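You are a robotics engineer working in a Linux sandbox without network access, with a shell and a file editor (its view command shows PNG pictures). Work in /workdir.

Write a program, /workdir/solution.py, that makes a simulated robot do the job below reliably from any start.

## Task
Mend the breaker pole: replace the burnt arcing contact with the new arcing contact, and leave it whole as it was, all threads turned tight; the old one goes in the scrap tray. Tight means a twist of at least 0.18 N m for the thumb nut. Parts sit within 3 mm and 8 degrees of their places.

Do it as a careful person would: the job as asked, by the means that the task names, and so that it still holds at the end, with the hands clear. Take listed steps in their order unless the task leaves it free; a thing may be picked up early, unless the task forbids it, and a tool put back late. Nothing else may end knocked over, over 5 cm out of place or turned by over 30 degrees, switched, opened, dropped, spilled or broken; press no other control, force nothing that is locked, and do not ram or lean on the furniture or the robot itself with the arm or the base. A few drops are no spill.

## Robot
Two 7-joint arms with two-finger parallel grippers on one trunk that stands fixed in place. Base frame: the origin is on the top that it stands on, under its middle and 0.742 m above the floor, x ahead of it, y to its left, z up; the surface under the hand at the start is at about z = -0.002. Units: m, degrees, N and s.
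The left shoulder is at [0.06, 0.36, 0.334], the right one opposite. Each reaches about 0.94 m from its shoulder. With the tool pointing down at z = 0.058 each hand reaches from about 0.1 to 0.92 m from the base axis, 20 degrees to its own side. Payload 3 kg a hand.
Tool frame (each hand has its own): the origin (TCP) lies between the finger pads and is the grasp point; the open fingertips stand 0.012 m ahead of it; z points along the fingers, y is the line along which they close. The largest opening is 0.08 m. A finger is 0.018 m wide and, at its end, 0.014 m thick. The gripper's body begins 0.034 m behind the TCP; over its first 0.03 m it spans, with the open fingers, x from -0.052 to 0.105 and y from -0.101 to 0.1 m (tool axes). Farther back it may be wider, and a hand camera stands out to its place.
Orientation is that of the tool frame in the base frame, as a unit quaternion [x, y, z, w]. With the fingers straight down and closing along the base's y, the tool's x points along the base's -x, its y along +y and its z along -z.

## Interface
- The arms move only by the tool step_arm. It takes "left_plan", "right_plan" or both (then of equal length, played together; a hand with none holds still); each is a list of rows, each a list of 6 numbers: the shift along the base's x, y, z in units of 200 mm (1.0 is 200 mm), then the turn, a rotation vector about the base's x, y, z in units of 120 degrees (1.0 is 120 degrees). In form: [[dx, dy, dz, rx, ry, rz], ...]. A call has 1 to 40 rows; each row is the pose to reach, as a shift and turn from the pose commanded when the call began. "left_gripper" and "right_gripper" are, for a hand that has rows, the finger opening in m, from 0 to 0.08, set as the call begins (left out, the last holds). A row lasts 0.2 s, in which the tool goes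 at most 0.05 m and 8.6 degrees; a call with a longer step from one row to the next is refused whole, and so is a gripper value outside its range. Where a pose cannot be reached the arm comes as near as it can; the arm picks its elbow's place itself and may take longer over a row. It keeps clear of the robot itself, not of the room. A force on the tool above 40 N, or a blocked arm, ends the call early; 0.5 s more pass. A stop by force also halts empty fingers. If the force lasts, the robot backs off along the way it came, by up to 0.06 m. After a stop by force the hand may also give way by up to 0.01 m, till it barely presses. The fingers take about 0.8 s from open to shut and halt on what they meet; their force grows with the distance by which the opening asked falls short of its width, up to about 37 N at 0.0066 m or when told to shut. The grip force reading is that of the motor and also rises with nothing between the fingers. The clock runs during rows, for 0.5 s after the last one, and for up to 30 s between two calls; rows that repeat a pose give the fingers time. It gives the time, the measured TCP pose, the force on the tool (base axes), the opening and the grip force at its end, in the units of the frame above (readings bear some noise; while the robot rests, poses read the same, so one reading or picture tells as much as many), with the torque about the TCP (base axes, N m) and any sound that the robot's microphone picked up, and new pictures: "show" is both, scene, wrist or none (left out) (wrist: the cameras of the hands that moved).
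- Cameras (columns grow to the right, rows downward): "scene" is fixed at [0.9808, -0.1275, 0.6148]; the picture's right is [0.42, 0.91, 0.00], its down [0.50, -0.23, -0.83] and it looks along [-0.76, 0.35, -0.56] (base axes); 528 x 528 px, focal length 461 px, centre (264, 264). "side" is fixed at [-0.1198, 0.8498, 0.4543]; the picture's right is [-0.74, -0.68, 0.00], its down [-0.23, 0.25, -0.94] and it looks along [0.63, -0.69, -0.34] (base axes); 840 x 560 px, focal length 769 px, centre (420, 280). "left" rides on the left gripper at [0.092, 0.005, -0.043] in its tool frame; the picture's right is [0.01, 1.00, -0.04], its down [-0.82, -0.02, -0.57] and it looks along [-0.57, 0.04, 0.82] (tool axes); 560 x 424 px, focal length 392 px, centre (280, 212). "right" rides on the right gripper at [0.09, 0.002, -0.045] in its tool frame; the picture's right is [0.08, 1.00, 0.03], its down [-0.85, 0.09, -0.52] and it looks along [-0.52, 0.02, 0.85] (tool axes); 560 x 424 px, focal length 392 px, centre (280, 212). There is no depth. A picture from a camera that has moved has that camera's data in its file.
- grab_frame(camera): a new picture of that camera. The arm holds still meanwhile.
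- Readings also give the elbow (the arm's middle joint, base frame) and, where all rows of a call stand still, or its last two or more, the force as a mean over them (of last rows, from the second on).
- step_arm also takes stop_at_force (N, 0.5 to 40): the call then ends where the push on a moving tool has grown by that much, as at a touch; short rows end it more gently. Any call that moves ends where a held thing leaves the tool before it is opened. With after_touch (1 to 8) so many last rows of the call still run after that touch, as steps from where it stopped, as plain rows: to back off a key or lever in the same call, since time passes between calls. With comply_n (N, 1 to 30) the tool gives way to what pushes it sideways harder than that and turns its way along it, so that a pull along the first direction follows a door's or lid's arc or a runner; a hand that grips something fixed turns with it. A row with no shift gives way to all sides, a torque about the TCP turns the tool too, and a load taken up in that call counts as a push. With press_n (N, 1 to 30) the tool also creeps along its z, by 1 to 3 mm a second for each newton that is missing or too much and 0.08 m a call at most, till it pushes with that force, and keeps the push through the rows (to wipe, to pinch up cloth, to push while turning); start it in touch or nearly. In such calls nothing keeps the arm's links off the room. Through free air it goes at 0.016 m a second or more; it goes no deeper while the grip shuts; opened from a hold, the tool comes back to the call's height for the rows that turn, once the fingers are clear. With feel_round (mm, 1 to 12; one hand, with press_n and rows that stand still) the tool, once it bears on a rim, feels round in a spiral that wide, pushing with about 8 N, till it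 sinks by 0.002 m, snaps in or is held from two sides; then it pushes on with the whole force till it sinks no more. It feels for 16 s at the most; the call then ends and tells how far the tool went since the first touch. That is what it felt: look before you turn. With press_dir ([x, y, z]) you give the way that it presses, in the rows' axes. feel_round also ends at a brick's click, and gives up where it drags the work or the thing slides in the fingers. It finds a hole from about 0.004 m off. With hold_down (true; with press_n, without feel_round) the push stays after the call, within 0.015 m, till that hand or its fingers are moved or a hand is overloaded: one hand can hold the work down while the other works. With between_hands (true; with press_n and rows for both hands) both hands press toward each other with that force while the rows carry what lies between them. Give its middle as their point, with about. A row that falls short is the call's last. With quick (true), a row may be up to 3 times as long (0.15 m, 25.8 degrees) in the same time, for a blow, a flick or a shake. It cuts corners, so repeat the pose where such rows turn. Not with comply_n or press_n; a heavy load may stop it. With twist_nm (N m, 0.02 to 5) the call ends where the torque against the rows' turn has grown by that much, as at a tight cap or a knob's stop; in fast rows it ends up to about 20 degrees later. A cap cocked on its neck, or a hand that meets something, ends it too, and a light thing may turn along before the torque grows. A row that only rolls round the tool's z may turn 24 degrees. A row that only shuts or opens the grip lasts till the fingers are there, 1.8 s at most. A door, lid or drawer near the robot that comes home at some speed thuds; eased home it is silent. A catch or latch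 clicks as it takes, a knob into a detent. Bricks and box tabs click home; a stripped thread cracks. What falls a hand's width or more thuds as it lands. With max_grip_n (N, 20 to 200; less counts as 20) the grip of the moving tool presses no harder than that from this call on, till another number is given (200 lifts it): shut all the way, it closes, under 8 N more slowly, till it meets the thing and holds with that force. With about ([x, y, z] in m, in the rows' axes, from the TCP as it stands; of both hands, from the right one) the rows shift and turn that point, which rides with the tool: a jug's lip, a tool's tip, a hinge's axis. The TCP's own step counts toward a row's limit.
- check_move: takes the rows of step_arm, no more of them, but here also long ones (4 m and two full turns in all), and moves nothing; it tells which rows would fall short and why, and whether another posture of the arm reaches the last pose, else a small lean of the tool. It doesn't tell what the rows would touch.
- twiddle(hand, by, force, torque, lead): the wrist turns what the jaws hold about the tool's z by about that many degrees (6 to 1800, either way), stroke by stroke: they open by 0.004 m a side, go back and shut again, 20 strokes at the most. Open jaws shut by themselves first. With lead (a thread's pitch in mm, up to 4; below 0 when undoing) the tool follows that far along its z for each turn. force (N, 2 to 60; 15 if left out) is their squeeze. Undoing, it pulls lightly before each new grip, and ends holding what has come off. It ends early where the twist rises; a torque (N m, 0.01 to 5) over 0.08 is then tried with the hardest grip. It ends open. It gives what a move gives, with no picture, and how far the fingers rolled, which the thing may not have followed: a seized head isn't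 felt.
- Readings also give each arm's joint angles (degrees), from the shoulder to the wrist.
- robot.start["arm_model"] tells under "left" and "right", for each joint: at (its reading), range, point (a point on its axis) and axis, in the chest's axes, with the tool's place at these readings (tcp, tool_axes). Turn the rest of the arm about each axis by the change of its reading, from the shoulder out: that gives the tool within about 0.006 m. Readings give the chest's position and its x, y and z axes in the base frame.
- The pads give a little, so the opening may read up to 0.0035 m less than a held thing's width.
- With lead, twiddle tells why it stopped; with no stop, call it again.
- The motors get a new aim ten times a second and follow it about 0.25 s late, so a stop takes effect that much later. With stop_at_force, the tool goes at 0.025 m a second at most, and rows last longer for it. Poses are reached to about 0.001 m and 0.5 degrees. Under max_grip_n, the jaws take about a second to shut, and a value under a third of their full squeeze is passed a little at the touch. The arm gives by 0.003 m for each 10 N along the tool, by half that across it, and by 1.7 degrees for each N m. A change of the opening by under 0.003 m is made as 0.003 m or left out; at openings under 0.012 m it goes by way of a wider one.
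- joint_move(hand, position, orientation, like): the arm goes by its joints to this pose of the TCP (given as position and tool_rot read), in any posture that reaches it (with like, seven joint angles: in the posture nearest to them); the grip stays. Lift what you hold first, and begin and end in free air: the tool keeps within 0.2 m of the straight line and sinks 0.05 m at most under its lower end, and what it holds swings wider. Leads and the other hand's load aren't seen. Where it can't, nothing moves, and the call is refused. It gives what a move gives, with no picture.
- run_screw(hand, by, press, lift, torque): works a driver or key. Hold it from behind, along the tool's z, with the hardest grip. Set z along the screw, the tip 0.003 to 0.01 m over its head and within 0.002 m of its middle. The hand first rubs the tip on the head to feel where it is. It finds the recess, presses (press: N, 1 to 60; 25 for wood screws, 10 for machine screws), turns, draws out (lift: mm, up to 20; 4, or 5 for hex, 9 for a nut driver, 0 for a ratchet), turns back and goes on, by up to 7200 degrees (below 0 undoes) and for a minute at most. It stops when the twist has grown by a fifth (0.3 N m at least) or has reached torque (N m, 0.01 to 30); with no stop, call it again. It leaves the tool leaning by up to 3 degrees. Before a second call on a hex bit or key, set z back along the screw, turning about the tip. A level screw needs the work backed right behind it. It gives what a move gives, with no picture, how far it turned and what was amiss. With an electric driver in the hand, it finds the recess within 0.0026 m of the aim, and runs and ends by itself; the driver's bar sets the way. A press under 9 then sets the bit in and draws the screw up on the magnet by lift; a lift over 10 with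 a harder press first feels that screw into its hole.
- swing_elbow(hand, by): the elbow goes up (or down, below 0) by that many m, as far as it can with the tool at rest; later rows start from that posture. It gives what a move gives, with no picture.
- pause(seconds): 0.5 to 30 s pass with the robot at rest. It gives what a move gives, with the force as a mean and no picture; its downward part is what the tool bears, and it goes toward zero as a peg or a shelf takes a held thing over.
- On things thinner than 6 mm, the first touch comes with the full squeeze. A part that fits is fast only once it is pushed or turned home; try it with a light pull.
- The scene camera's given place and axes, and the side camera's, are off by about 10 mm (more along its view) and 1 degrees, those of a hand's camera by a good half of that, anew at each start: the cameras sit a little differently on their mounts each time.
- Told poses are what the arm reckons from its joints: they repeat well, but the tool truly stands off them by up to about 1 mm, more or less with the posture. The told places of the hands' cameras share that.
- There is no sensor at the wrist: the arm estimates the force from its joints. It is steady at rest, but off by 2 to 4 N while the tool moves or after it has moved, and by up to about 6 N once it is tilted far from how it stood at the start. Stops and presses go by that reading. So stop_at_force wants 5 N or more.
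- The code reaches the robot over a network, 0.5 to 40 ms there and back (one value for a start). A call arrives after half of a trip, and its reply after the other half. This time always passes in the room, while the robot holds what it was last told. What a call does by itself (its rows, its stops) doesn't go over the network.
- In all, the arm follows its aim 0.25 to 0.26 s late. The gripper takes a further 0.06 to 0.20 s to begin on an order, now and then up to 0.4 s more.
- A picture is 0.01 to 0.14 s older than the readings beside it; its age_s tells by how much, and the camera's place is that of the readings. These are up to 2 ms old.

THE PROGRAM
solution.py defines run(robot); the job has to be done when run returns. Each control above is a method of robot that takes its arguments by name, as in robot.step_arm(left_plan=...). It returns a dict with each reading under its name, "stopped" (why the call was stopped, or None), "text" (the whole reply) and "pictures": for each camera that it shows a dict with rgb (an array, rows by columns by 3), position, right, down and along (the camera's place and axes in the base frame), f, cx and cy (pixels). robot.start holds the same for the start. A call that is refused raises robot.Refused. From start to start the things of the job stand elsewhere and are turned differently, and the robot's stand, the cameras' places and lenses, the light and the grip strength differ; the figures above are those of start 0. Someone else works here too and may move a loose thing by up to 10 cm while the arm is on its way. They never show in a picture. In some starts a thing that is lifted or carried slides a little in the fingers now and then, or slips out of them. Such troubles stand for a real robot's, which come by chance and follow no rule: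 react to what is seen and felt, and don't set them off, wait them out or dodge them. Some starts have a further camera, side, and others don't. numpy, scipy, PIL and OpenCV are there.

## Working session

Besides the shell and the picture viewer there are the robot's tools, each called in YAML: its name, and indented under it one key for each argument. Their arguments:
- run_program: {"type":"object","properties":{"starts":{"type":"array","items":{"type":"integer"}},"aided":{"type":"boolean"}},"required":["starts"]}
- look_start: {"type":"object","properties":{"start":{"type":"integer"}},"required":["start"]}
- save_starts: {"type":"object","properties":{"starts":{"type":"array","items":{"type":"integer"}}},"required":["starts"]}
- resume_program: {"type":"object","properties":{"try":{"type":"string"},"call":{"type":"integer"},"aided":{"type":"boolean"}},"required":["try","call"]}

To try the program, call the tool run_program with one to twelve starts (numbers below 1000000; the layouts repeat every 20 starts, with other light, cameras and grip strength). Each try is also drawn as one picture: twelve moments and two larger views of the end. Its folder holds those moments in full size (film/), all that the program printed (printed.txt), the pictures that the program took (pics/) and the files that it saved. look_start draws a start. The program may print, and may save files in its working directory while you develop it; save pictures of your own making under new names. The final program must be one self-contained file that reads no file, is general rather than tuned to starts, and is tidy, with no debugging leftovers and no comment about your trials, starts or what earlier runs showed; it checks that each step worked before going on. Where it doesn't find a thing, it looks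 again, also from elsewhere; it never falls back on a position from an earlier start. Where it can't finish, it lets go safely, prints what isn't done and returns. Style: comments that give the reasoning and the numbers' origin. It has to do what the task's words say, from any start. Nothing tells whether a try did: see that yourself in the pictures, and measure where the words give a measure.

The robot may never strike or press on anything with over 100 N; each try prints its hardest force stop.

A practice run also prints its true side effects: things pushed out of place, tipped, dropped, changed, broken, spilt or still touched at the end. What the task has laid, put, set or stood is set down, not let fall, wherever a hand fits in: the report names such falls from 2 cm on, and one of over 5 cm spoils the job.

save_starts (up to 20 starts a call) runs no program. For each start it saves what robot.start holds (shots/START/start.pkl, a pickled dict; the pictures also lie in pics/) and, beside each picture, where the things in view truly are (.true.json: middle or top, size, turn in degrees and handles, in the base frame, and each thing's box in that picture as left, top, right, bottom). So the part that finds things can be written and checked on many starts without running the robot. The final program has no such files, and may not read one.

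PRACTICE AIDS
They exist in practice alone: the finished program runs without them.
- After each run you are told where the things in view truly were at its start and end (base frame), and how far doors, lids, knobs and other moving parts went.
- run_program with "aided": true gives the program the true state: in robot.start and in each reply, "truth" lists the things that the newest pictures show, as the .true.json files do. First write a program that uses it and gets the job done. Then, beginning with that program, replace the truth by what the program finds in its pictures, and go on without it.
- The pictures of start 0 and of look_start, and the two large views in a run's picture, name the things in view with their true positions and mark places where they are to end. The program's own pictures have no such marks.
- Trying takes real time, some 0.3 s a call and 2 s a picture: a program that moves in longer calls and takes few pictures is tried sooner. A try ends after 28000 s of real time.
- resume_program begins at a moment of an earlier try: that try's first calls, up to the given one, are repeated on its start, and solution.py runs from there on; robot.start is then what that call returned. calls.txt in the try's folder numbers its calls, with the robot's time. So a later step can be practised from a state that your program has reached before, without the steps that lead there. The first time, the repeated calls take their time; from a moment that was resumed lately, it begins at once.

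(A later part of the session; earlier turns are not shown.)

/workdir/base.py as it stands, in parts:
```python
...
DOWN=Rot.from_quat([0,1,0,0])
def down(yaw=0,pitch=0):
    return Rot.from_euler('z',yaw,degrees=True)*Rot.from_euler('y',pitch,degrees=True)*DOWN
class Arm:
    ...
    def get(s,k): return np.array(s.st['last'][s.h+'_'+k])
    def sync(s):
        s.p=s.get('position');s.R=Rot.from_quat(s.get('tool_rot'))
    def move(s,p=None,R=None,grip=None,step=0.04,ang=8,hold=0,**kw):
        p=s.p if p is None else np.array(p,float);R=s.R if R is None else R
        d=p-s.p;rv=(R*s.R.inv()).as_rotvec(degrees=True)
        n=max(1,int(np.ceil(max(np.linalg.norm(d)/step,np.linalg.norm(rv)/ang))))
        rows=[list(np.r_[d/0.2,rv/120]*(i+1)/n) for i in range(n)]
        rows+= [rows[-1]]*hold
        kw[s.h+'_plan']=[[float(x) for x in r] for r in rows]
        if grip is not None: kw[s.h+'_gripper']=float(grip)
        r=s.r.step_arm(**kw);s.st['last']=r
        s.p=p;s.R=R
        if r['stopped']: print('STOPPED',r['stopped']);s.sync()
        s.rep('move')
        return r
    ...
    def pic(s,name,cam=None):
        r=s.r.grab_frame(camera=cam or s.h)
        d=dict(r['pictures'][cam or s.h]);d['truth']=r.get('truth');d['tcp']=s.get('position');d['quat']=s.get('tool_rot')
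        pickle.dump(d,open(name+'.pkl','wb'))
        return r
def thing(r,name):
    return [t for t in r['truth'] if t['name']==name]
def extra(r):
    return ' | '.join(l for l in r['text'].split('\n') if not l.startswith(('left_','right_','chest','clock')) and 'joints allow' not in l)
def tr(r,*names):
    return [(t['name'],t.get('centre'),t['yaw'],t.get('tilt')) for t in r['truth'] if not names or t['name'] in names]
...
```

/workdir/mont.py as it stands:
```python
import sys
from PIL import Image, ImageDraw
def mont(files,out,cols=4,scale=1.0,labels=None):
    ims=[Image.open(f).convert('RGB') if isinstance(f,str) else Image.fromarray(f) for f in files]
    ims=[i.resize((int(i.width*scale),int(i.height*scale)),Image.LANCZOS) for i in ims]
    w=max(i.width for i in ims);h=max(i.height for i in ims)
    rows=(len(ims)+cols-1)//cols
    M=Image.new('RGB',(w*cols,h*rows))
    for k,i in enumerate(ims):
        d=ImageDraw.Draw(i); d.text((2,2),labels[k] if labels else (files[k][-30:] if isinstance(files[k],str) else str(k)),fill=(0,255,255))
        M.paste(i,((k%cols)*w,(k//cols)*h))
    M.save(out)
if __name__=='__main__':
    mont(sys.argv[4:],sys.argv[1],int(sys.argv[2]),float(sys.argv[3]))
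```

```bash
cd /workdir; D=$(ls -d runs/* | tail -1); echo $D; grep servo $D/printed.txt; grep ^K $D/printed.txt | paste - - - ; grep -v '^K\|servo' $D/printed.txt | head -8
```

```text
runs/008_start0
servo 0 [-0.4  0.3 -0.4  0.3 -0.4  0.3 -0.4  0.3 -0.4  0.3]
servo 0 [0.  0.4 0.  0.3 0.  0.3 0.  0.3 0.  0.3]
servo 0 [0.1 0.7 0.2 0.8 0.2 0.8 0.2 0.8 0.2 0.8]
servo 0 [-0.1  0.6  0.   0.6  0.   0.6  0.   0.6  0.   0.6]
servo 1 [ 0.   0.7  0.2  0.5 -0.5 -0.4 -0.4 -0.5  1.   0.1]
servo 1 [-0.3  0.4  0.6  0.  -0.6  0.6  0.7  0.1 -0.9 -0.4]
servo 1 [-0.5  0.2  0.4  0.1  0.   0.3  0.   0.3  0.   0.3]
servo 1 [-0.2  0.1 -0.1  0.  -0.1 -0.1  0.4  1.2 -0.1 -0.5]
servo 2 [ 0.6  0.5  0.6  0.6 -0.6  0.3 -0.6  0.4 -0.6  0.4]
servo 2 [-0.2  0.4 -0.1  0.5 -0.1  0.4 -0.2  0.5 -0.1  0.4]
servo 2 [-0.3  0.4 -0.4  0.4 -0.4  0.4  0.4  0.1  0.5  0.1]
servo 2 [-0.3  0.2 -0.1  0.4 -0.1  0.4 -0.1  0.4 -0.1  0.4]
K 0.0624 0.0634 2.7  0.056 0.057	K 0.0614 0.0634 4.7  0.056 0.057	K 0.0604 0.0633 7.2  0.056 0.057
K 0.0594 0.0633 10.0  0.056 0.057	K 0.0584 0.0633 12.1  0.056 0.057	K 0.0574 0.0632 14.3  0.055 0.057
K 0.0564 0.0632 16.8  0.055 0.057	K 0.0554 0.0622 17.2 heard: snap 0.054 0.057	K 0.0544 0.0622 20.1  0.054 0.057
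K 0.0534 0.0622 22.7  0.054 0.057	K 0.0544 0.0622 20.1  0.054 0.057	K 0.0554 0.0622 17.7  0.054 0.057
K 0.0564 0.0622 15.3  0.055 0.057	K 0.0574 0.0622 12.8  0.055 0.057	K 0.0584 0.0622 10.4  0.055 0.057
K 0.0594 0.0622 7.9  0.055 0.057	K 0.0604 0.0622 5.5  0.055 0.057	K 0.0614 0.0622 3.2  0.055 0.057
K 0.0624 0.0622 0.7  0.055 0.057	K 0.0634 0.0622 -2.1  0.055 0.057	K 0.0644 0.0622 -5.4  0.055 0.057
K 0.0654 0.0623 -8.5  0.055 0.057	K 0.0664 0.0623 -11.7  0.055 0.057	K 0.0674 0.0623 -14.9  0.055 0.057
K 0.0684 0.0623 -17.8  0.055 0.057	K 0.0694 0.0697 1.7 heard: pop 0.062 0.057	K 0.0704 0.0702 1.6  0.063 0.057
K 0.0714 0.0713 1.7  0.064 0.057	K 0.0704 0.07 2.2  0.062 0.057	K 0.0694 0.0688 2.6  0.061 0.057
K 0.0684 0.0677 2.5  0.06 0.057	K 0.0674 0.0678 2.6  0.06 0.057	K 0.0664 0.0662 2.7  0.059 0.057
K 0.0654 0.0651 3.0  0.057 0.057	K 0.0644 0.064 2.6  0.056 0.057	K 0.0634 0.0633 3.2  0.056 0.057
K 0.0624 0.0633 5.1  0.056 0.057	K 0.0614 0.0633 7.4  0.056 0.057	K 0.0604 0.0632 9.3  0.056 0.057
K 0.0594 0.0632 12.1  0.056 0.057	K 0.0584 0.0631 13.9  0.056 0.057	K 0.0574 0.0631 16.3  0.055 0.057
K 0.0564 0.0631 18.6  0.055 0.057	K 0.0554 0.062 19.8 heard: snap 0.054 0.057	K 0.0544 0.062 22.2  0.054 0.057
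K 0.0534 0.062 24.6  0.054 0.057	K 0.0544 0.062 22.2  0.054 0.057	K 0.0554 0.062 20.2  0.054 0.057
K 0.0564 0.062 17.8  0.055 0.057	K 0.0574 0.062 15.2  0.055 0.057	K 0.0584 0.062 12.9  0.055 0.057
K 0.0594 0.062 10.4  0.055 0.057	K 0.0604 0.062 8.0  0.055 0.057	K 0.0614 0.062 5.5  0.055 0.057
0.0768
0 796.0  ([0.344, 0.077, 0.068], -170.0, 0) [-3.6 -3.5  1.4] 0.07 [ 0.12 -0.04  0.04] 67.0
1 802.3  ([0.344, 0.077, 0.068], 140.0, 0) [-3.5 -3.6  4.2] 0.01 [-0.08 -0.05  0.1 ] 67.16
2 808.2  ([0.344, 0.077, 0.068], 89.0, 0) [-3.4 -4.6  4.4] 0.04 [-0.01 -0.11  0.07] 67.32
3 814.4  ([0.344, 0.077, 0.068], 39.0, 0) [-4.7 -4.6  4.2] 0.01 [-0.15 -0.09  0.11] 67.0
40 1041.2  ([0.344, 0.077, 0.063], -21.0, 0) [-3.8 -2.9  3.4] 0.06 [ 0.02 -0.09  0.11] 67.16
41 1047.1  ([0.344, 0.077, 0.063], -71.0, 0) [-4.4 -3.6  3.5] 0.05 [-0.02  0.07 -0.02] 67.16
42 1052.9  ([0.344, 0.077, 0.062], -122.0, 0) [-5.9 -1.5  3.9] 0.02 [-0.26 -0.22  0.1 ] 67.16
```

```bash
cd /workdir; grep -A3 -B1 ' 1052.9' runs/008_start0/calls.txt; cat base.py - > solution.py <<'E'
def yw(R): return (Rot.from_quat(R.get('tool_rot'))*DOWN.inv()).as_euler('ZYX',degrees=True).round(2)
def run(robot):
    st={'last':robot.start}
    L=Arm(robot,'left',st);R=Arm(robot,'right',st)
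    rep=R.rep;R.rep=lambda t:0
    def tq():
        return np.mean([robot.pause(seconds=0.5)['right_wrist_torque'][2] for i in range(3)]).round(2)
    R.move(grip=0.036)
    R.move(R=down(117))
    R.move(grip=0)
    print('zero',[robot.pause(seconds=0.5)['right_wrist_torque'][2] for i in range(8)])
    for a in [105,95,90]+list(range(88,66,-1)):
        r=R.move(R=down(a));print(a,yw(R)[0],tq(),tr(r,'thumb nut')[-1][2],R.get('opening'),extra(r))
    R.move(grip=0.036)
    R.move(R=down(117))
    r=robot.twiddle(hand='right',by=30,force=40,torque=0.3,lead=1.0);st['last']=r;print(extra(r),tr(r,'thumb nut')[-1][2],yw(R));R.sync()
    for k in range(4):
        R.move(grip=0.036)
        R.move(R=down(117))
        R.move(grip=0)
        o=[]
        for a in range(114,66,-3):
            r=R.move(R=down(a));o.append('%.2f'%R.get('wrist_torque')[2]+extra(r))
        print(' '.join(o),tr(r,'thumb nut')[-1][2])
E
```

```text
819 1050.4 s step_arm
820 1052.9 s step_arm
821 1054.1 s step_arm
822 1055.2 s step_arm
823 1056.2 s step_arm
```

resume_program:
  try: "008_start0"
  call: 821
  aided: true

```text
start 0: the program ran to its end; ended at 1234 s after 190 calls; force stops 0; side effects: pole nut2 is still touched; picture: runs/009_start0/film.png
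truly, at the start (base frame, m): arcing contact middle [0.266, 0.347, 0.022], turned 10.0 degrees; arc hood middle [0.341, 0.145, 0.079], turned -88.0 degrees; thumb nut middle [0.339, 0.212, 0.062], turned -88.0 degrees; thumb nut middle [0.344, 0.077, 0.062], turned -88.0 degrees; pole scrap top [0.372, -0.115, 0.002], turned -105.0 degrees; leaflet middle [0.625, 0.045, 0.124], turned -80.0 degrees; scrap tray middle [0.372, -0.115, 0.013], turned -105.0 degrees
truly, at the end (base frame, m): arcing contact middle [0.341, 0.146, 0.057], turned -88.0 degrees; arc hood middle [0.341, 0.145, 0.079], turned -88.0 degrees; contact keeper middle [0.341, 0.145, 0.055], turned -88.0 degrees; thumb nut middle [0.419, 0.36, 0.006], turned -28.0 degrees; thumb nut middle [0.344, 0.077, 0.062], turned -177.0 degrees; burnt arcing contact middle [0.372, -0.115, 0.025], turned -88.0 degrees; pole scrap top [0.372, -0.115, 0.002], turned -105.0 degrees; scrap tray middle [0.372, -0.115, 0.013], turned -105.0 degrees; leaflet middle [0.625, 0.045, 0.124], turned -80.0 degrees
zero [-0.02, -0.02, -0.02, -0.02, -0.02, -0.03, -0.03, -0.03]
105 104.86 0.03 -135.0 0.0258 
95 94.94 -0.09 -145.0 0.0258 
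90 90.32 0.09 -149.0 0.0258 
88 88.22 0.08 -151.0 0.0258 
87 87.25 -0.01 -152.0 0.0258 
86 86.27 -0.04 -153.0 0.0258 
85 85.38 -0.18 -154.0 0.0258 
84 84.41 -0.25 -155.0 0.0258 
83 83.51 0.08 -156.0 0.0258 
82 82.46 0.1 -156.0 0.0258 
81 81.49 -0.01 -157.0 0.0258 
80 80.59 -0.01 -157.0 0.0258 
79 79.61 0.03 -157.0 0.0258 
78 78.55 0.15 -157.0 0.0258 
77 77.5 -0.06 -157.0 0.0258 
76 76.51 0.12 -157.0 0.0258 
75 75.3 -0.02 -157.0 0.0258 
74 74.15 0.12 -157.0 0.0255 
73 73.17 -0.08 -157.0 0.0255 
72 72.27 0.04 -156.0 0.0255 
71 71.29 -0.05 -156.0 0.0255 
70 70.3 0.05 -156.0 0.0255 
69 69.32 -0.08 -156.0 0.0255 
68 68.49 0.1 -157.0 0.0255 
67 67.57 0.12 -158.0 0.0255 
fingers rolled: 1.0 | strokes: 2 | stopped: the twist at the wrist rose to the torque asked for -163.0 [109.38   0.     0.  ]
0.21 0.39 0.34 0.32 0.27 0.12 0.14 0.14 0.02 0.18 0.36 0.52 0.42 0.38 0.23 0.39 -170.0
0.22 0.29 0.33 0.23 0.09 0.22 0.33 0.06 0.08 0.11 0.21 0.32 0.45 0.31 0.40 0.30 -173.0
0.09 0.50 0.49 0.39 0.48 0.33 0.35 0.21 0.19 0.13 0.16 0.11 0.41 0.46 0.35 0.31 -175.0
0.13 0.19 0.29 0.60 0.41 0.38 0.29 0.11 0.19 0.22 0.16 -0.12 0.25 0.41 0.39 0.20 -177.0
```

```bash
cd /workdir; D=$(ls -d runs/* | tail -1); head -3 $D/printed.txt
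```

```text
zero [-0.02, -0.02, -0.02, -0.02, -0.02, -0.03, -0.03, -0.03]
105 104.86 0.03 -135.0 0.0258 
95 94.94 -0.09 -145.0 0.0258 
```

```bash
cd /workdir
cat base.py - > solution.py <<'E'
def run(robot):
    st={'last':robot.start}
    L=Arm(robot,'left',st);R=Arm(robot,'right',st)
    for A in (L,R):
        def rep(t,A=A):
            e=np.linalg.norm(A.get('position')-A.p)
            if e>0.002: print('SHORT',A.h,A.p,A.get('position'),A.get('joint angles'))
        A.rep=rep
    hood=thing(robot.start,'arc hood')[0];c=np.array(hood['centre']);c[2]=hood['foot_top_z'][1];y0=hood['yaw']+90
    for A in (L,R): A.move([A.p[0],A.p[1],0.40])
    L.move([0.42,0.55,0.40],hold=1);L.pic('Lpark')
    R.move([0.36,-0.25,0.40],down(0,25),hold=2);R.pic('S0')
    R.move([0.36,0.0,0.40],down(0,25),hold=2);R.pic('S1')
    R.move([0.36,0.2,0.40],down(0,25),hold=2);r=R.pic('S2')
    for A,sg in((R,1),(L,-1)):
        A.move(c+[0,0,0.2],down(y0),grip=0.08)
        for k,(off,yaw,pitch) in enumerate([((-0.02,0,0.11),0,0),((0.05,0,0.05),0,25),((0,-0.02*sg,0.06),85,0),((0,0,0.07),170,0),((0,-0.02*sg,0.035),45,0),((0,0,0.035),0,0)]):
            A.move(c+off,down(y0+sg*yaw,pitch),hold=2);A.pic('C%s%d'%(A.h[0],k))
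        A.move(c+[0,0,0.02],grip=0,hold=4);A.pic('F'+A.h[0])
        A.move(c+[0,0,0.004],step=0.001,stop_at_force=6);print('TOUCH',A.h,A.get('position'),c,A.get('ft_force'))
        A.move(c+[0,0,0.08],grip=0.08)
        if A is R:
            k=thing(r,'arcing contact')[0];kc=np.array(k['centre'])
            yaw=(k['yaw']+90-10)%180+10
            R.move(kc+[0,0,0.16],down(90),hold=2);R.pic('K0')
            R.move(kc+[0,0,0.11],down(yaw),hold=2);R.pic('K1')
            R.move(kc+[0,0,0.18],down(90))
            n=min(thing(r,'thumb nut'),key=lambda t:t['centre'][1]);n=np.array(n['centre'])
            R.move(n+[0,0,0.13],down(y0+90))
            R.move(n+[0,0,0.03],hold=1);R.pic('N')
            R.move(n+[0,0,-0.008],step=0.002,stop_at_force=6);print('BLOCK',R.get('position')[2]-c[2],R.get('position')[2]-n[2])
            R.move(n+[0,0,0.15]);R.move([0.42,-0.45,0.35],down(0))
E
sed -i "s/if r\['stopped'\]: print('STOPPED',r\['stopped'\]);s.sync()/if r['stopped']: print('stop',end=' ');s.sync()/" solution.py
```

```text
(no output)
```

run_program:
  starts: [1,4,6,7,8,13]
  aided: true

```text
start 1: the program ran to its end; ended at 77 s after 55 calls; force stops 0; side effects: none; picture: runs/010_start1/film.png
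truly, at the start (base frame, m): arcing contact middle [0.267, 0.182, 0.023], turned -28.0 degrees; arc hood middle [0.27, -0.001, 0.086], turned -83.0 degrees; thumb nut middle [0.261, 0.072, 0.069], turned 65.0 degrees; thumb nut middle [0.278, -0.074, 0.067], turned -83.0 degrees; pole scrap top [0.335, -0.281, 0.001], turned -87.0 degrees; leaflet middle [0.537, -0.021, 0.123], turned -67.0 degrees
truly, at the end (base frame, m): arcing contact middle [0.267, 0.182, 0.023], turned -28.0 degrees; arc hood middle [0.27, -0.001, 0.086], turned -83.0 degrees; thumb nut middle [0.261, 0.072, 0.069], turned 65.0 degrees; thumb nut middle [0.278, -0.074, 0.067], turned -83.0 degrees; pole scrap top [0.335, -0.281, 0.001], turned -87.0 degrees; leaflet middle [0.537, -0.021, 0.123], turned -67.0 degrees; scrap tray middle [0.335, -0.281, 0.013], turned -87.0 degrees
stop TOUCH right [ 0.27   -0.0011  0.1328] [ 0.27  -0.001  0.12 ] [ 1.3 -0.1  0.9]
stop BLOCK -0.04469999999999999 0.008300000000000002
stop TOUCH left [ 0.2696 -0.0006  0.1329] [ 0.27  -0.001  0.12 ] [-0.2  0.2  1.4]

start 4: the program ran to its end; ended at 78 s after 55 calls; force stops 0; side effects: none; picture: runs/010_start4/film.png
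truly, at the start (base frame, m): arcing contact middle [0.209, 0.163, 0.015], turned -78.0 degrees; arc hood middle [0.37, 0.065, 0.074], turned -85.0 degrees; thumb nut middle [0.364, 0.133, 0.059], turned -176.0 degrees; thumb nut middle [0.376, -0.004, 0.057], turned -85.0 degrees; pole scrap top [0.442, -0.185, -0.005], turned -98.0 degrees; leaflet middle [0.569, 0.179, 0.118], turned -66.0 degrees; scrap tray middle [0.442, -0.185, 0.007], turned -98.0 degrees
truly, at the end (base frame, m): arcing contact middle [0.209, 0.163, 0.015], turned -78.0 degrees; arc hood middle [0.37, 0.065, 0.074], turned -85.0 degrees; thumb nut middle [0.364, 0.133, 0.059], turned -176.0 degrees; thumb nut middle [0.376, -0.004, 0.057], turned -85.0 degrees; pole scrap top [0.442, -0.185, -0.005], turned -98.0 degrees; leaflet middle [0.569, 0.179, 0.118], turned -66.0 degrees; scrap tray middle [0.442, -0.185, 0.007], turned -98.0 degrees
stop TOUCH right [0.37   0.0654 0.1192] [0.37  0.065 0.107] [-2.7 -1.3  1.5]
stop BLOCK -0.0455 0.004499999999999997
stop TOUCH left [0.3694 0.0645 0.1188] [0.37  0.065 0.107] [-1.9 -0.1  2.5]

start 6: the program ran to its end; ended at 77 s after 55 calls; force stops 0; side effects: none; picture: runs/010_start6/film.png
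truly, at the start (base frame, m): arcing contact middle [0.359, 0.158, 0.016], turned -137.0 degrees; arc hood middle [0.261, 0.009, 0.076], turned -94.0 degrees; thumb nut middle [0.265, 0.079, 0.059], turned 45.0 degrees; thumb nut middle [0.256, -0.062, 0.059], turned 104.0 degrees; pole scrap top [0.293, -0.25, -0.005], turned -105.0 degrees; leaflet middle [0.493, 0.076, 0.124], turned -93.0 degrees; scrap tray middle [0.293, -0.25, 0.007], turned -105.0 degrees
truly, at the end (base frame, m): arcing contact middle [0.359, 0.158, 0.016], turned -137.0 degrees; arc hood middle [0.261, 0.008, 0.076], turned -94.0 degrees; thumb nut middle [0.265, 0.079, 0.059], turned 45.0 degrees; thumb nut middle [0.256, -0.062, 0.059], turned 104.0 degrees; pole scrap top [0.293, -0.25, -0.005], turned -105.0 degrees; leaflet middle [0.493, 0.076, 0.124], turned -93.0 degrees; scrap tray middle [0.293, -0.25, 0.007], turned -105.0 degrees
stop TOUCH right [0.261  0.0091 0.1213] [0.261 0.009 0.109] [-0.8 -0.7  0.8]
stop BLOCK -0.044899999999999995 0.005100000000000007
stop TOUCH left [0.2614 0.0085 0.1219] [0.261 0.009 0.109] [ 0.  -0.2  1.9]

start 7: the program ran to its end; ended at 80 s after 55 calls; force stops 0; side effects: none; picture: runs/010_start7/film.png
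truly, at the start (base frame, m): arcing contact middle [0.236, 0.318, 0.017], turned 118.0 degrees; arc hood middle [0.298, -0.019, 0.074], turned -88.0 degrees; thumb nut middle [0.296, 0.048, 0.058], turned -88.0 degrees; thumb nut middle [0.301, -0.087, 0.058], turned -135.0 degrees; pole scrap top [0.353, -0.281, -0.003], turned -100.0 degrees; leaflet middle [0.554, 0.059, 0.12], turned -104.0 degrees; scrap tray middle [0.353, -0.281, 0.008], turned -100.0 degrees
truly, at the end (base frame, m): arcing contact middle [0.236, 0.318, 0.017], turned 118.0 degrees; arc hood middle [0.298, -0.019, 0.074], turned -88.0 degrees; thumb nut middle [0.296, 0.048, 0.058], turned -88.0 degrees; thumb nut middle [0.301, -0.087, 0.058], turned -135.0 degrees; pole scrap top [0.353, -0.281, -0.003], turned -100.0 degrees; leaflet middle [0.554, 0.059, 0.12], turned -104.0 degrees; scrap tray middle [0.353, -0.281, 0.008], turned -100.0 degrees
stop TOUCH right [ 0.2981 -0.0193  0.119 ] [ 0.298 -0.019  0.106] [-1.4  0.1  3.7]
stop BLOCK -0.044199999999999996 0.003799999999999998
stop TOUCH left [ 0.2974 -0.0188  0.119 ] [ 0.298 -0.019  0.106] [-0.1 -0.4  2.5]

start 8: the program ran to its end; ended at 79 s after 55 calls; force stops 0; side effects: none; picture: runs/010_start8/film.png
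truly, at the start (base frame, m): arcing contact middle [0.331, 0.168, 0.023], turned 102.0 degrees; arc hood middle [0.363, -0.014, 0.084], turned -95.0 degrees; thumb nut middle [0.369, 0.057, 0.066], turned -95.0 degrees; thumb nut middle [0.357, -0.085, 0.067], turned 114.0 degrees; pole scrap top [0.352, -0.288, 0.002], turned -83.0 degrees; leaflet middle [0.631, -0.055, 0.137], turned -107.0 degrees; scrap tray middle [0.352, -0.288, 0.013], turned -83.0 degrees
truly, at the end (base frame, m): arcing contact middle [0.331, 0.168, 0.023], turned 102.0 degrees; arc hood middle [0.363, -0.014, 0.084], turned -95.0 degrees; thumb nut middle [0.369, 0.057, 0.066], turned -95.0 degrees; thumb nut middle [0.357, -0.085, 0.067], turned 114.0 degrees; pole scrap top [0.352, -0.288, 0.002], turned -83.0 degrees; leaflet middle [0.631, -0.055, 0.137], turned -107.0 degrees; scrap tray middle [0.352, -0.288, 0.013], turned -83.0 degrees
stop TOUCH right [ 0.3629 -0.0139  0.1299] [ 0.363 -0.014  0.118] [-1.6  1.3 -1.2]
stop BLOCK -0.04529999999999999 0.005699999999999997
stop TOUCH left [ 0.3627 -0.0139  0.1302] [ 0.363 -0.014  0.118] [-2.4 -0.6  1.7]

start 13: the program ran to its end; ended at 77 s after 55 calls; force stops 0; side effects: none; picture: runs/010_start13/film.png
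truly, at the start (base frame, m): arcing contact middle [0.279, 0.113, 0.021], turned 60.0 degrees; arc hood middle [0.353, 0.013, 0.076], turned -94.0 degrees; thumb nut middle [0.358, 0.076, 0.061], turned -13.0 degrees; thumb nut middle [0.348, -0.051, 0.061], turned 98.0 degrees; pole scrap top [0.345, -0.242, 0.002], turned -90.0 degrees; leaflet middle [0.537, 0.074, 0.139], turned -97.0 degrees; scrap tray middle [0.345, -0.242, 0.014], turned -90.0 degrees
truly, at the end (base frame, m): arcing contact middle [0.279, 0.113, 0.021], turned 60.0 degrees; arc hood middle [0.354, 0.013, 0.076], turned -94.0 degrees; thumb nut middle [0.358, 0.076, 0.061], turned -13.0 degrees; thumb nut middle [0.348, -0.051, 0.061], turned 98.0 degrees; pole scrap top [0.345, -0.242, 0.002], turned -90.0 degrees; leaflet middle [0.537, 0.074, 0.139], turned -97.0 degrees; scrap tray middle [0.345, -0.242, 0.014], turned -90.0 degrees
stop TOUCH right [0.3533 0.0134 0.1183] [0.353 0.013 0.106] [0.  1.7 1. ]
stop BLOCK -0.045099999999999994 -9.999999999999593e-05
stop TOUCH left [0.353  0.013  0.1182] [0.353 0.013 0.106] [-0.8 -0.3  0. ]
```

```bash
cd /workdir; python3 -c "
import pickle
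from mont import mont
S=[1,4,6,7,8,13]
ims=[];lab=[]
for n in ['S0','S1','S2','Cr0','Cr3','K1']:
  for s in S:
    ims.append(pickle.load(open(f'runs/010_start{s}/{n}.pkl','rb'))['rgb']);lab.append(f'{s} {n}')
mont(ims,'v/a.png',6,0.58,lab)
"
```

```text
(no output)
```

View /workdir/v/a.png

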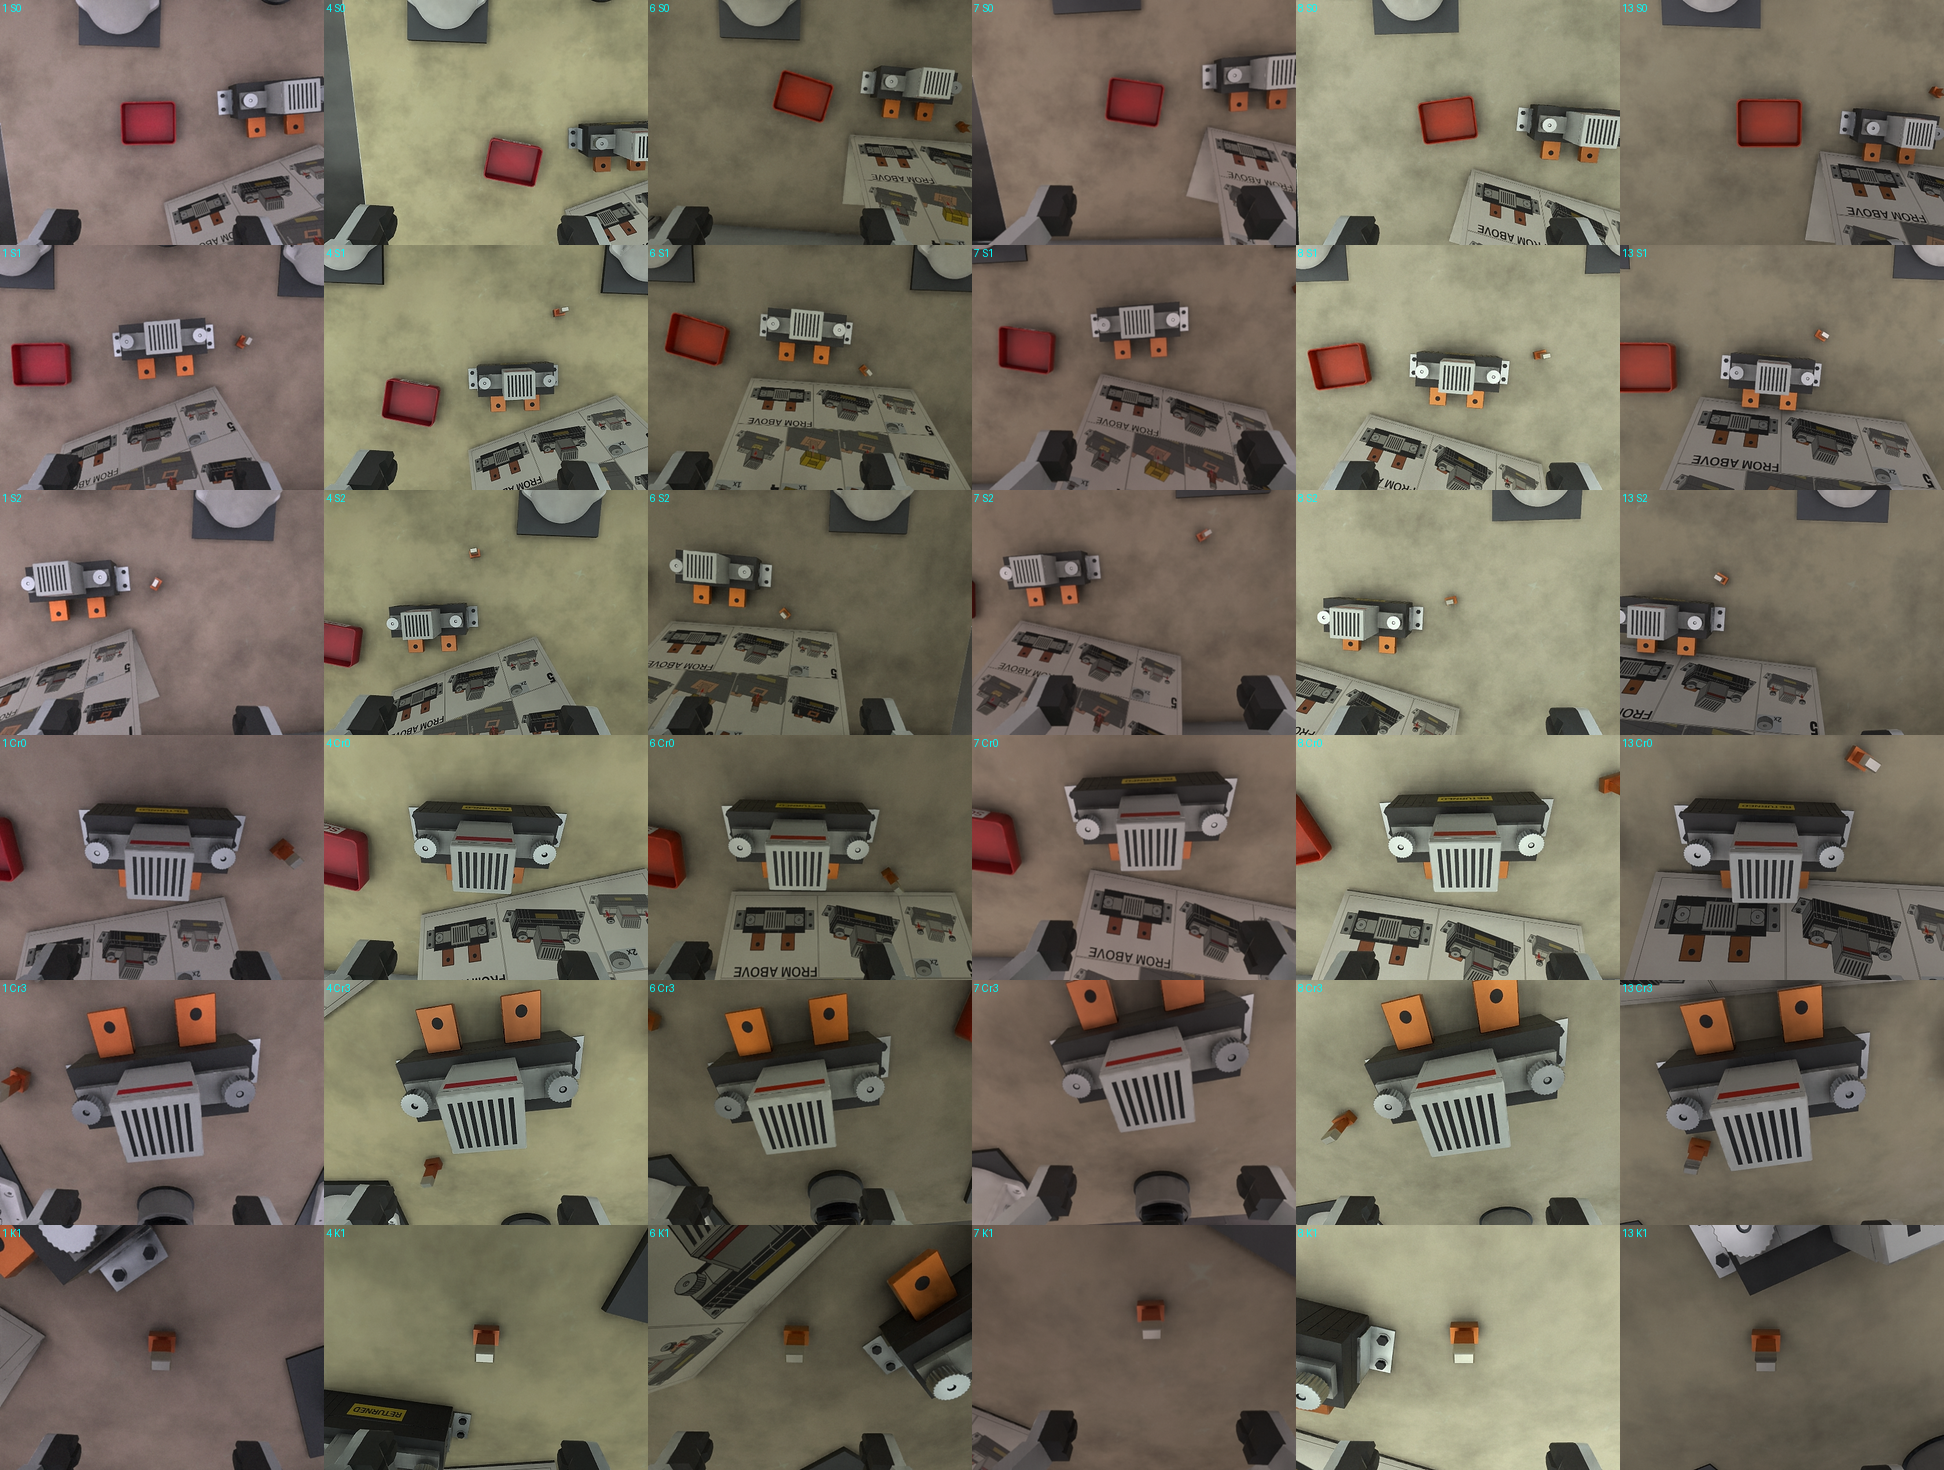

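```bash
cd /workdir; mkdir -p src; cat > src/10_geom.py <<'E'
import itertools

import cv2
import numpy as np
from scipy.optimize import least_squares
from scipy.spatial.transform import Rotation

MM = 0.001
UP = np.array([0.0, 0.0, 1.0])


def turn(axis, degrees):
    return Rotation.from_euler(axis, degrees, degrees=True).as_matrix()


def spin(rotvec):
    return Rotation.from_rotvec(rotvec).as_matrix()


def wrap(degrees, period=360.0):
    return (degrees + period / 2) % period - period / 2


def unit(v):
    return v / np.maximum(np.linalg.norm(v, axis=-1, keepdims=True), 1e-12)


def angle_between(a, b):
    return np.degrees(Rotation.from_matrix(a @ b.T).magnitude())


class Shape:
    """A thing's form in mm: solids that hide and collide, edges to match, spots of colour.

    The origin is the middle of its foot and y is its long side.
    """

    def __init__(self):
        self.solids = []  # (low corner, high corner, round about z?)
        self.edges = np.zeros((0, 3, 3))  # point, direction, way to the darker side or zeros
        self.spots = []  # (point, colour)

    def line(self, a, b, step, dark=(0, 0, 0)):
        a, b = np.array(a, float), np.array(b, float)
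        n = max(1, round(np.linalg.norm(b - a) / step))
        new = [(a + (b - a) * (i + 0.5) / n, unit(b - a), dark) for i in range(n)]
        self.edges = np.concatenate([self.edges, new])

    def circle(self, centre, radius, count, hole=False):
        for a in np.arange(count) * 2 * np.pi / count:
            out = np.array([np.cos(a), np.sin(a), 0])
            new = (centre + radius * out, np.cross(UP, out), -out * hole)
            self.edges = np.concatenate([self.edges, [new]])

    def patch(self, x, y, z, step, dark=False):
        """A level rectangle that is printed on a face or cut into it."""
        for i, inward in ((0, 1), (1, -1)):
            self.line((x[i], y[0], z), (x[i], y[1], z), step, (inward * dark, 0, 0))
            self.line((x[0], y[i], z), (x[1], y[i], z), step, (0, inward * dark, 0))

    def outline(self, x, y, z, step):
        for level in z:
            self.patch(x, y, level, step)
        for a, b in itertools.product(x, y):
            self.line((a, b, z[0]), (a, b, z[1]), step)

    def box(self, x, y, z, step=None, drum=False):
        self.solids.append((*np.array([x, y, z], float).T, drum))
        if step:
            self.outline(x, y, z, step)

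    def paint(self, colour, xs, ys, zs):
        self.spots += [(p, colour) for p in itertools.product(xs, ys, zs)]


def about(half, middle=0.0):
    return middle - half, middle + half


class Thing:
    """A shape at a place in the base frame."""

    def __init__(self, shape, p, R, scale=1.0):
        self.shape, self.p, self.R, self.scale = shape, np.array(p, float), R, scale

    def at(self, points):
        return self.p + (np.asarray(points, float) * self.scale * MM) @ self.R.T

    def local(self, points):
        return (points - self.p) @ self.R / (self.scale * MM)

    @property
    def yaw(self):
        return np.degrees(np.arctan2(-self.R[0, 1], self.R[1, 1]))

    def hides(self, points, eye, grow=-0.25):
        """Which points lie behind its solids; shrunk a little so that their own edges show."""
        start = self.local(points)
        ray = self.local(eye) - start + 1e-9
        hidden = np.zeros(len(points), bool)
        for low, high, drum in self.shape.solids:
            a, b = (low - grow - start) / ray, (high + grow - start) / ray
            enter, leave = np.minimum(a, b).max(1), np.maximum(a, b).min(1)
            if drum:
                off, way = (start - (low + high) / 2)[:, :2], ray[:, :2]
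                square = (way ** 2).sum(1)
                nearest = -(off * way).sum(1) / square
                room = ((high - low)[0] / 2 + grow) ** 2 - ((off + nearest[:, None] * way) ** 2).sum(1)
                half = np.sqrt(np.maximum(room, 0) / square)
                enter, leave = np.maximum(enter, nearest - half), np.minimum(leave, nearest + half)
            hidden |= np.maximum(enter, 0) < np.minimum(leave, 1)
        return hidden


class View:
    """One picture with its camera. `mount` corrects the told camera pose, in its own axes."""

    def __init__(self, picture, mount):
        self.told_eye = np.array(picture["position"], float)
        self.told_axes = np.array([picture[k] for k in ("right", "down", "along")], float).T
        self.f, self.centre = picture["f"], np.array([picture["cx"], picture["cy"]]) - 0.5
        self.remount(mount)
        self.rgb = cv2.GaussianBlur(np.asarray(picture["rgb"], np.float32), (0, 0), 0.8)
        self.size = np.array(self.rgb.shape[1::-1])
        # Slopes relative to the local brightness read alike in dim and in bright light.
        level = cv2.GaussianBlur(self.rgb.mean(2), (0, 0), 8)[..., None] + 20
        self.slope = [cv2.Sobel(self.rgb, cv2.CV_32F, 1 - i, i) / 8 / level for i in (0, 1)]
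        self.covers = []

    def remount(self, mount):
        self.eye = self.told_eye + self.told_axes @ mount[:3]
        self.axes = self.told_axes @ spin(mount[3:])

    def project(self, points):
        q = (points - self.eye) @ self.axes
        return self.centre + self.f * q[..., :2] / np.maximum(q[..., 2:], 1e-3)

    def on_level(self, pixels, z):
        pixels = np.asarray(pixels, float)
        rays = np.concatenate([(pixels - self.centre) / self.f, np.ones_like(pixels[..., :1])], -1) @ self.axes.T
        return self.eye + rays * (z - self.eye[2]) / np.minimum(rays[..., 2:], -0.05)

    def shows(self, pixels, rim=3):
        return ((pixels > rim) & (pixels < self.size - 1 - rim)).all(-1)

    def open_to(self, points, things):
        """Which points are hidden neither by these things nor by the hand's own fingers."""
        free = np.ones(len(points), bool)
        for thing in [*things, *self.covers]:
            free &= ~thing.hides(points, self.eye)
        return free

    def edges_of(self, thing, others=()):
        """The edge samples in sight: points in the shape, pixels, normals, sign of the slope."""
        local, along, dark = thing.shape.edges.transpose(1, 0, 2)
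        pixels = self.project(thing.at(local))
        keep = self.shows(pixels) & self.open_to(thing.at(local), [thing, *others])
        local, along, dark, pixels = local[keep], along[keep], dark[keep], pixels[keep]
        normals = unit(self.project(thing.at(local + 0.1 * along)) - pixels)[:, ::-1] * (1, -1)
        darker = ((self.project(thing.at(local + 0.1 * dark)) - pixels) * normals).sum(1)
        return local, pixels, normals, -np.sign(darker.round(6))

    def match(self, thing, reach, others=()):
        """For each edge sample the picture's edge within `reach` pixels across it."""
        local, pixels, normals, signs = self.edges_of(thing, others)
        if not len(local):
            return local, pixels, normals, signs
        steps = np.arange(-reach - 0.5, reach + 0.6, 0.5)
        slope = 0
        for side in (-1.2, 0, 1.2):
            line = pixels + side * normals[:, ::-1] * (1, -1)
            line = (line[:, None] + steps[:, None] * normals[:, None]).astype(np.float32)
            for i in (0, 1):
                read = cv2.remap(self.slope[i], line[..., 0], line[..., 1], cv2.INTER_CUBIC)
                slope = slope + read * normals[:, i, None, None] / 3
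        strength = np.sqrt((slope ** 2).mean(2)) * (slope.sum(2) * signs[:, None] >= 0)
        before, here, after = strength[:, :-2], strength[:, 1:-1], strength[:, 2:]
        merit = np.sqrt(here) * (here >= before) * (here > after) * np.exp(-0.5 * (steps[1:-1] / reach) ** 2)
        best = np.arange(len(local)), merit.argmax(1)
        bend = np.minimum(before[best] - 2 * here[best] + after[best], -1e-9)
        offset = steps[1:-1][best[1]] + np.clip(0.25 * (before[best] - after[best]) / bend, -0.5, 0.5)
        # The bare bench's grain gives slopes up to about 0.008; real edges 0.02 and more.
        weight = np.clip((here[best] - 0.008) / 0.02, 0, 1) * (merit[best] > 0)
        return local, pixels + offset[:, None] * normals, normals, weight


def fit(arrange, x, spread, reaches, extra=None):
    """Fit parameters so that model edges lie on picture edges.

    arrange(x) gives (view, thing, things that may hide it) for each sighting; `spread` is how far
    each parameter may plausibly stray from its first value. The search narrows along `reaches`.
    """
    first, spread = np.array(x, float), np.array(spread, float)
    step = np.zeros(len(first))
    for reach in reaches:
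        found = [view.match(thing, reach, others) for view, thing, others in arrange(first + step * spread)]

        def misfit(step):
            x = first + step * spread
            parts = [step] if extra is None else [step, extra(x)]
            for (view, thing, _), (local, pixels, normals, weight) in zip(arrange(x), found):
                off = ((view.project(thing.at(local)) - pixels) * normals).sum(1)
                parts.append(weight * off / (1 + (off / (0.25 * reach)) ** 2) ** 0.4)
            return np.concatenate(parts)

        step = least_squares(misfit, step, method="lm", max_nfev=8 * (len(step) + 1), xtol=1e-4, ftol=1e-4).x
    arrange(first + step * spread)
    return first + step * spread
E
cat > dev.py <<'E'
import pickle,glob,sys,time
import numpy as np, cv2
from mont import mont
np.set_printoptions(suppress=True,linewidth=200,precision=4)
def load(p): return pickle.load(open(p,'rb'))
def draw(view,things,others=(),zoom=2,crop=None):
    im=cv2.resize(np.clip(view.rgb*1.3,0,255).astype(np.uint8),None,fx=zoom,fy=zoom,interpolation=cv2.INTER_CUBIC)
    for t in things:
        l,px,n,s=view.edges_of(t,[o for o in list(things)+list(others) if o is not t])
        for p in px: cv2.circle(im,tuple((((p+0.5)*zoom-0.5)*16).astype(int)),16,(0,255,0),-1,cv2.LINE_AA,4)
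    if crop:
        c=((view.project(things[0].at(things[0].shape.edges[:,0].mean(0))))*zoom).astype(int)
        im=np.pad(im,((crop,crop),(crop,crop),(0,0)));c=np.clip(c,0,view.size*zoom)
        im=im[c[1]:c[1]+2*crop,c[0]:c[0]+2*crop]
    return im
def tru(d,name): return [t for t in d['truth'] if t['name']==name]
E
cat > dims.py <<'E'
from dev import *
exec(open('src/10_geom.py').read())
D0=dict(bx=32,by=80,bz=50,lx=68,ly=36,lw=16,lz=30,hx=56,hr=5,tx=27,ty=27,sl=20,sp=6.2,sw=1.55,ew=14,ez=7.2,el=80,nr=13,nh=3.3,ny=68)
def shapes(d):
    P=Shape();P.box(about(d['bx']),about(d['by']),(0,d['bz']));P.patch(about(d['bx']),about(d['by']),d['bz'],7.9)
    for s in(-1,1):
        P.patch((d['bx']-5,d['lx']),about(d['lw'],s*d['ly']),d['lz'],8.1);P.circle(np.array([d['hx'],s*d['ly'],d['lz']]),d['hr'],12,True)
    z=d['bz']
    P.box(about(d['tx']),about(d['ty']),(z,114));P.patch(about(d['tx']),about(d['ty']),114,9)
    for k in range(-3,4): P.patch(about(d['sl']),about(d['sw'],k*d['sp']),114,10,True)
    P.box(about(d['ew']),about(d['el']),(z,z+d['ez']));P.patch(about(d['ew']),about(d['el']),z+d['ez'],9.4)
    N=Shape();N.box(about(d['nr']),about(d['nr']),(0,16),drum=True);N.circle(np.array([0,0,16]),d['nr'],24);N.circle(np.array([0,0,16]),d['nh'],12,True)
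    return P,N
def run(s,show=False):
    ds={h:[load(f) for f in sorted(glob.glob(f'runs/010_start{s}/C{h}*.pkl'))] for h in 'rl'}
    hood=tru(ds['r'][0],'arc hood')[0];sc=hood['size'][0]/0.16
    for h in 'rl':
        vs=[View(d,np.zeros(6)) for d in ds[h]]
        keys=list(D0)
        x0=np.r_[hood['centre'][:2],hood['foot_top_z'][1]-0.114*sc,hood['yaw']+90,np.zeros(6),0,0,1,[D0[k] for k in keys]]
        sp=np.r_[.005,.005,.00001,3,[.005]*3,[.01]*3,2,2,0.02,[1.0]*len(keys)]
        sp[13+keys.index('ny')]=1e-3
        f0=vs[0].f
        def arr(x):
            d=dict(zip(keys,x[13:]));P,N=shapes(d)
            p=Thing(P,x[:3],turn('z',x[3]),sc)
            ns=[Thing(N,p.at([0,sg*d['ny'],57.2+x[10+i]]),p.R,sc) for i,sg in enumerate((-1,1))]
            for v in vs: v.remount(x[4:10]);v.f=f0*x[12]
            return [(v,t,[o for o in [p]+ns if o is not t]) for v in vs for t in [p]+ns]
        # coarse: multi-start on the mount
        best=None
        for tx in(-.005,0,.005):
          for ty in(-.005,0,.005):
            a=arr(x0)
            def arr0(m):
                for v in vs: v.remount(m)
                return a[:9]
            m=fit(arr0,[tx,ty,0,0,0,0],[.005]*3+[.005]*3,[8,5,3])
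            sco=np.mean(np.concatenate([v.match(t,1.5,o)[3] for v,t,o in arr0(m)]))
            if best is None or sco>best[0]: best=(sco,m)
        x=x0.copy();x[4:10]=best[1]
        for reach in (8,6,4,3,2,2):
            A=arr(x);found=[v.match(t,reach,o) for v,t,o in A]
            idx=[np.array([np.argmin(((t.shape.edges[:,0]-l)**2).sum(1)) for l in f[0]],int) for (v,t,o),f in zip(A,found)]
            def res(u,raw=False):
                xx=x0+u*sp;out=[] if raw else [u*0.3]
                for (v,t,o),f,i in zip(arr(xx),found,idx):
                    off=((v.project(t.at(t.shape.edges[np.minimum(i,len(t.shape.edges)-1),0]))-f[1])*f[2]).sum(1)
                    out.append(off[f[3]>.5] if raw else f[3]*off/(1+(off/(.25*reach))**2)**.4)
                return np.concatenate(out)
            u=least_squares(res,(x-x0)/sp,max_nfev=4).x;x=x0+u*sp
        print(s,h,'med',np.median(abs(res(u,True))).round(2),'dpos',((x[:2]-x0[:2])*1000).round(1),'mount',(x[4:7]*1000).round(1),np.degrees(x[7:10]).round(2),x[10:12].round(1),'f',x[12].round(4))
        print('   ',' '.join(f'{k}={v:.1f}' for k,v in zip(keys,x[13:])))
        if show and h=='r':
            A=arr(x);mont([draw(v,[a[1] for a in A[:3]]) for v in vs[1:5]],'v/a.png',2,0.8)
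for i,s in enumerate(sys.argv[1:]): run(int(s),i==0)
E
time python3 dims.py 4 1 7
```

```text
4 r med 0.43 dpos [-0.2 -0.9] mount [4.4 1.7 7.5] [0.18 0.19 0.45] [-2.1 -2.7] f 1.0204
    bx=32.8 by=80.7 bz=48.1 lx=72.3 ly=38.0 lw=16.2 lz=28.2 hx=59.4 hr=5.1 tx=28.1 ty=26.9 sl=18.8 sp=6.4 sw=1.6 ew=15.1 ez=6.8 el=80.9 nr=13.5 nh=2.7 ny=68.0
4 l med 0.79 dpos [ 0.1 -0.1] mount [ 7.3 -2.5 -1.2] [ 0.33 -0.57  0.24] [0.1 0.4] f 0.9983
    bx=32.7 by=81.0 bz=50.5 lx=68.1 ly=37.2 lw=16.3 lz=30.4 hx=56.8 hr=4.8 tx=26.9 ty=27.8 sl=20.1 sp=6.6 sw=1.6 ew=14.7 ez=7.2 el=80.3 nr=13.2 nh=2.6 ny=68.0
1 r med 0.53 dpos [-0.4 -0.3] mount [-3.1 -3.9 -2.3] [0.31 0.09 0.55] [-1.  -1.8] f 1.0201
    bx=32.5 by=80.1 bz=48.3 lx=72.0 ly=37.7 lw=16.1 lz=28.5 hx=58.8 hr=4.9 tx=27.3 ty=26.7 sl=19.7 sp=6.3 sw=1.5 ew=15.1 ez=7.1 el=81.3 nr=13.2 nh=3.2 ny=68.0
1 l med 0.27 dpos [-0.3 -0.3] mount [ 1.5 -0.9  5.5] [-0.26  0.49 -0.32] [-0.3  1. ] f 0.9988
    bx=33.6 by=80.0 bz=50.6 lx=68.0 ly=36.9 lw=15.2 lz=30.0 hx=55.6 hr=5.2 tx=26.7 ty=29.1 sl=20.7 sp=7.0 sw=1.6 ew=16.1 ez=6.8 el=80.2 nr=12.9 nh=3.2 ny=68.0
7 r med 0.55 dpos [0.3 0.2] mount [ 0.1 -0.5  6.1] [-0.64 -0.07  0.03] [-1.2 -2.6] f 1.0142
    bx=32.9 by=81.0 bz=47.7 lx=70.1 ly=38.1 lw=16.2 lz=28.8 hx=59.3 hr=4.5 tx=27.0 ty=27.1 sl=19.8 sp=6.4 sw=1.5 ew=15.2 ez=6.9 el=80.5 nr=13.5 nh=2.8 ny=68.0
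7 l med 0.57 dpos [ 0.5 -0.3] mount [ 1.3 -2.7  5.1] [0.42 0.46 0.5 ] [-2.5 -1.2] f 1.0182
    bx=33.2 by=81.0 bz=48.1 lx=68.0 ly=37.9 lw=16.2 lz=29.9 hx=57.7 hr=4.9 tx=26.8 ty=27.3 sl=19.7 sp=6.5 sw=1.6 ew=15.1 ez=6.8 el=79.8 nr=13.1 nh=2.6 ny=68.0
real	0m16.758s
user	0m21.751s
sys	0m0.347s
```

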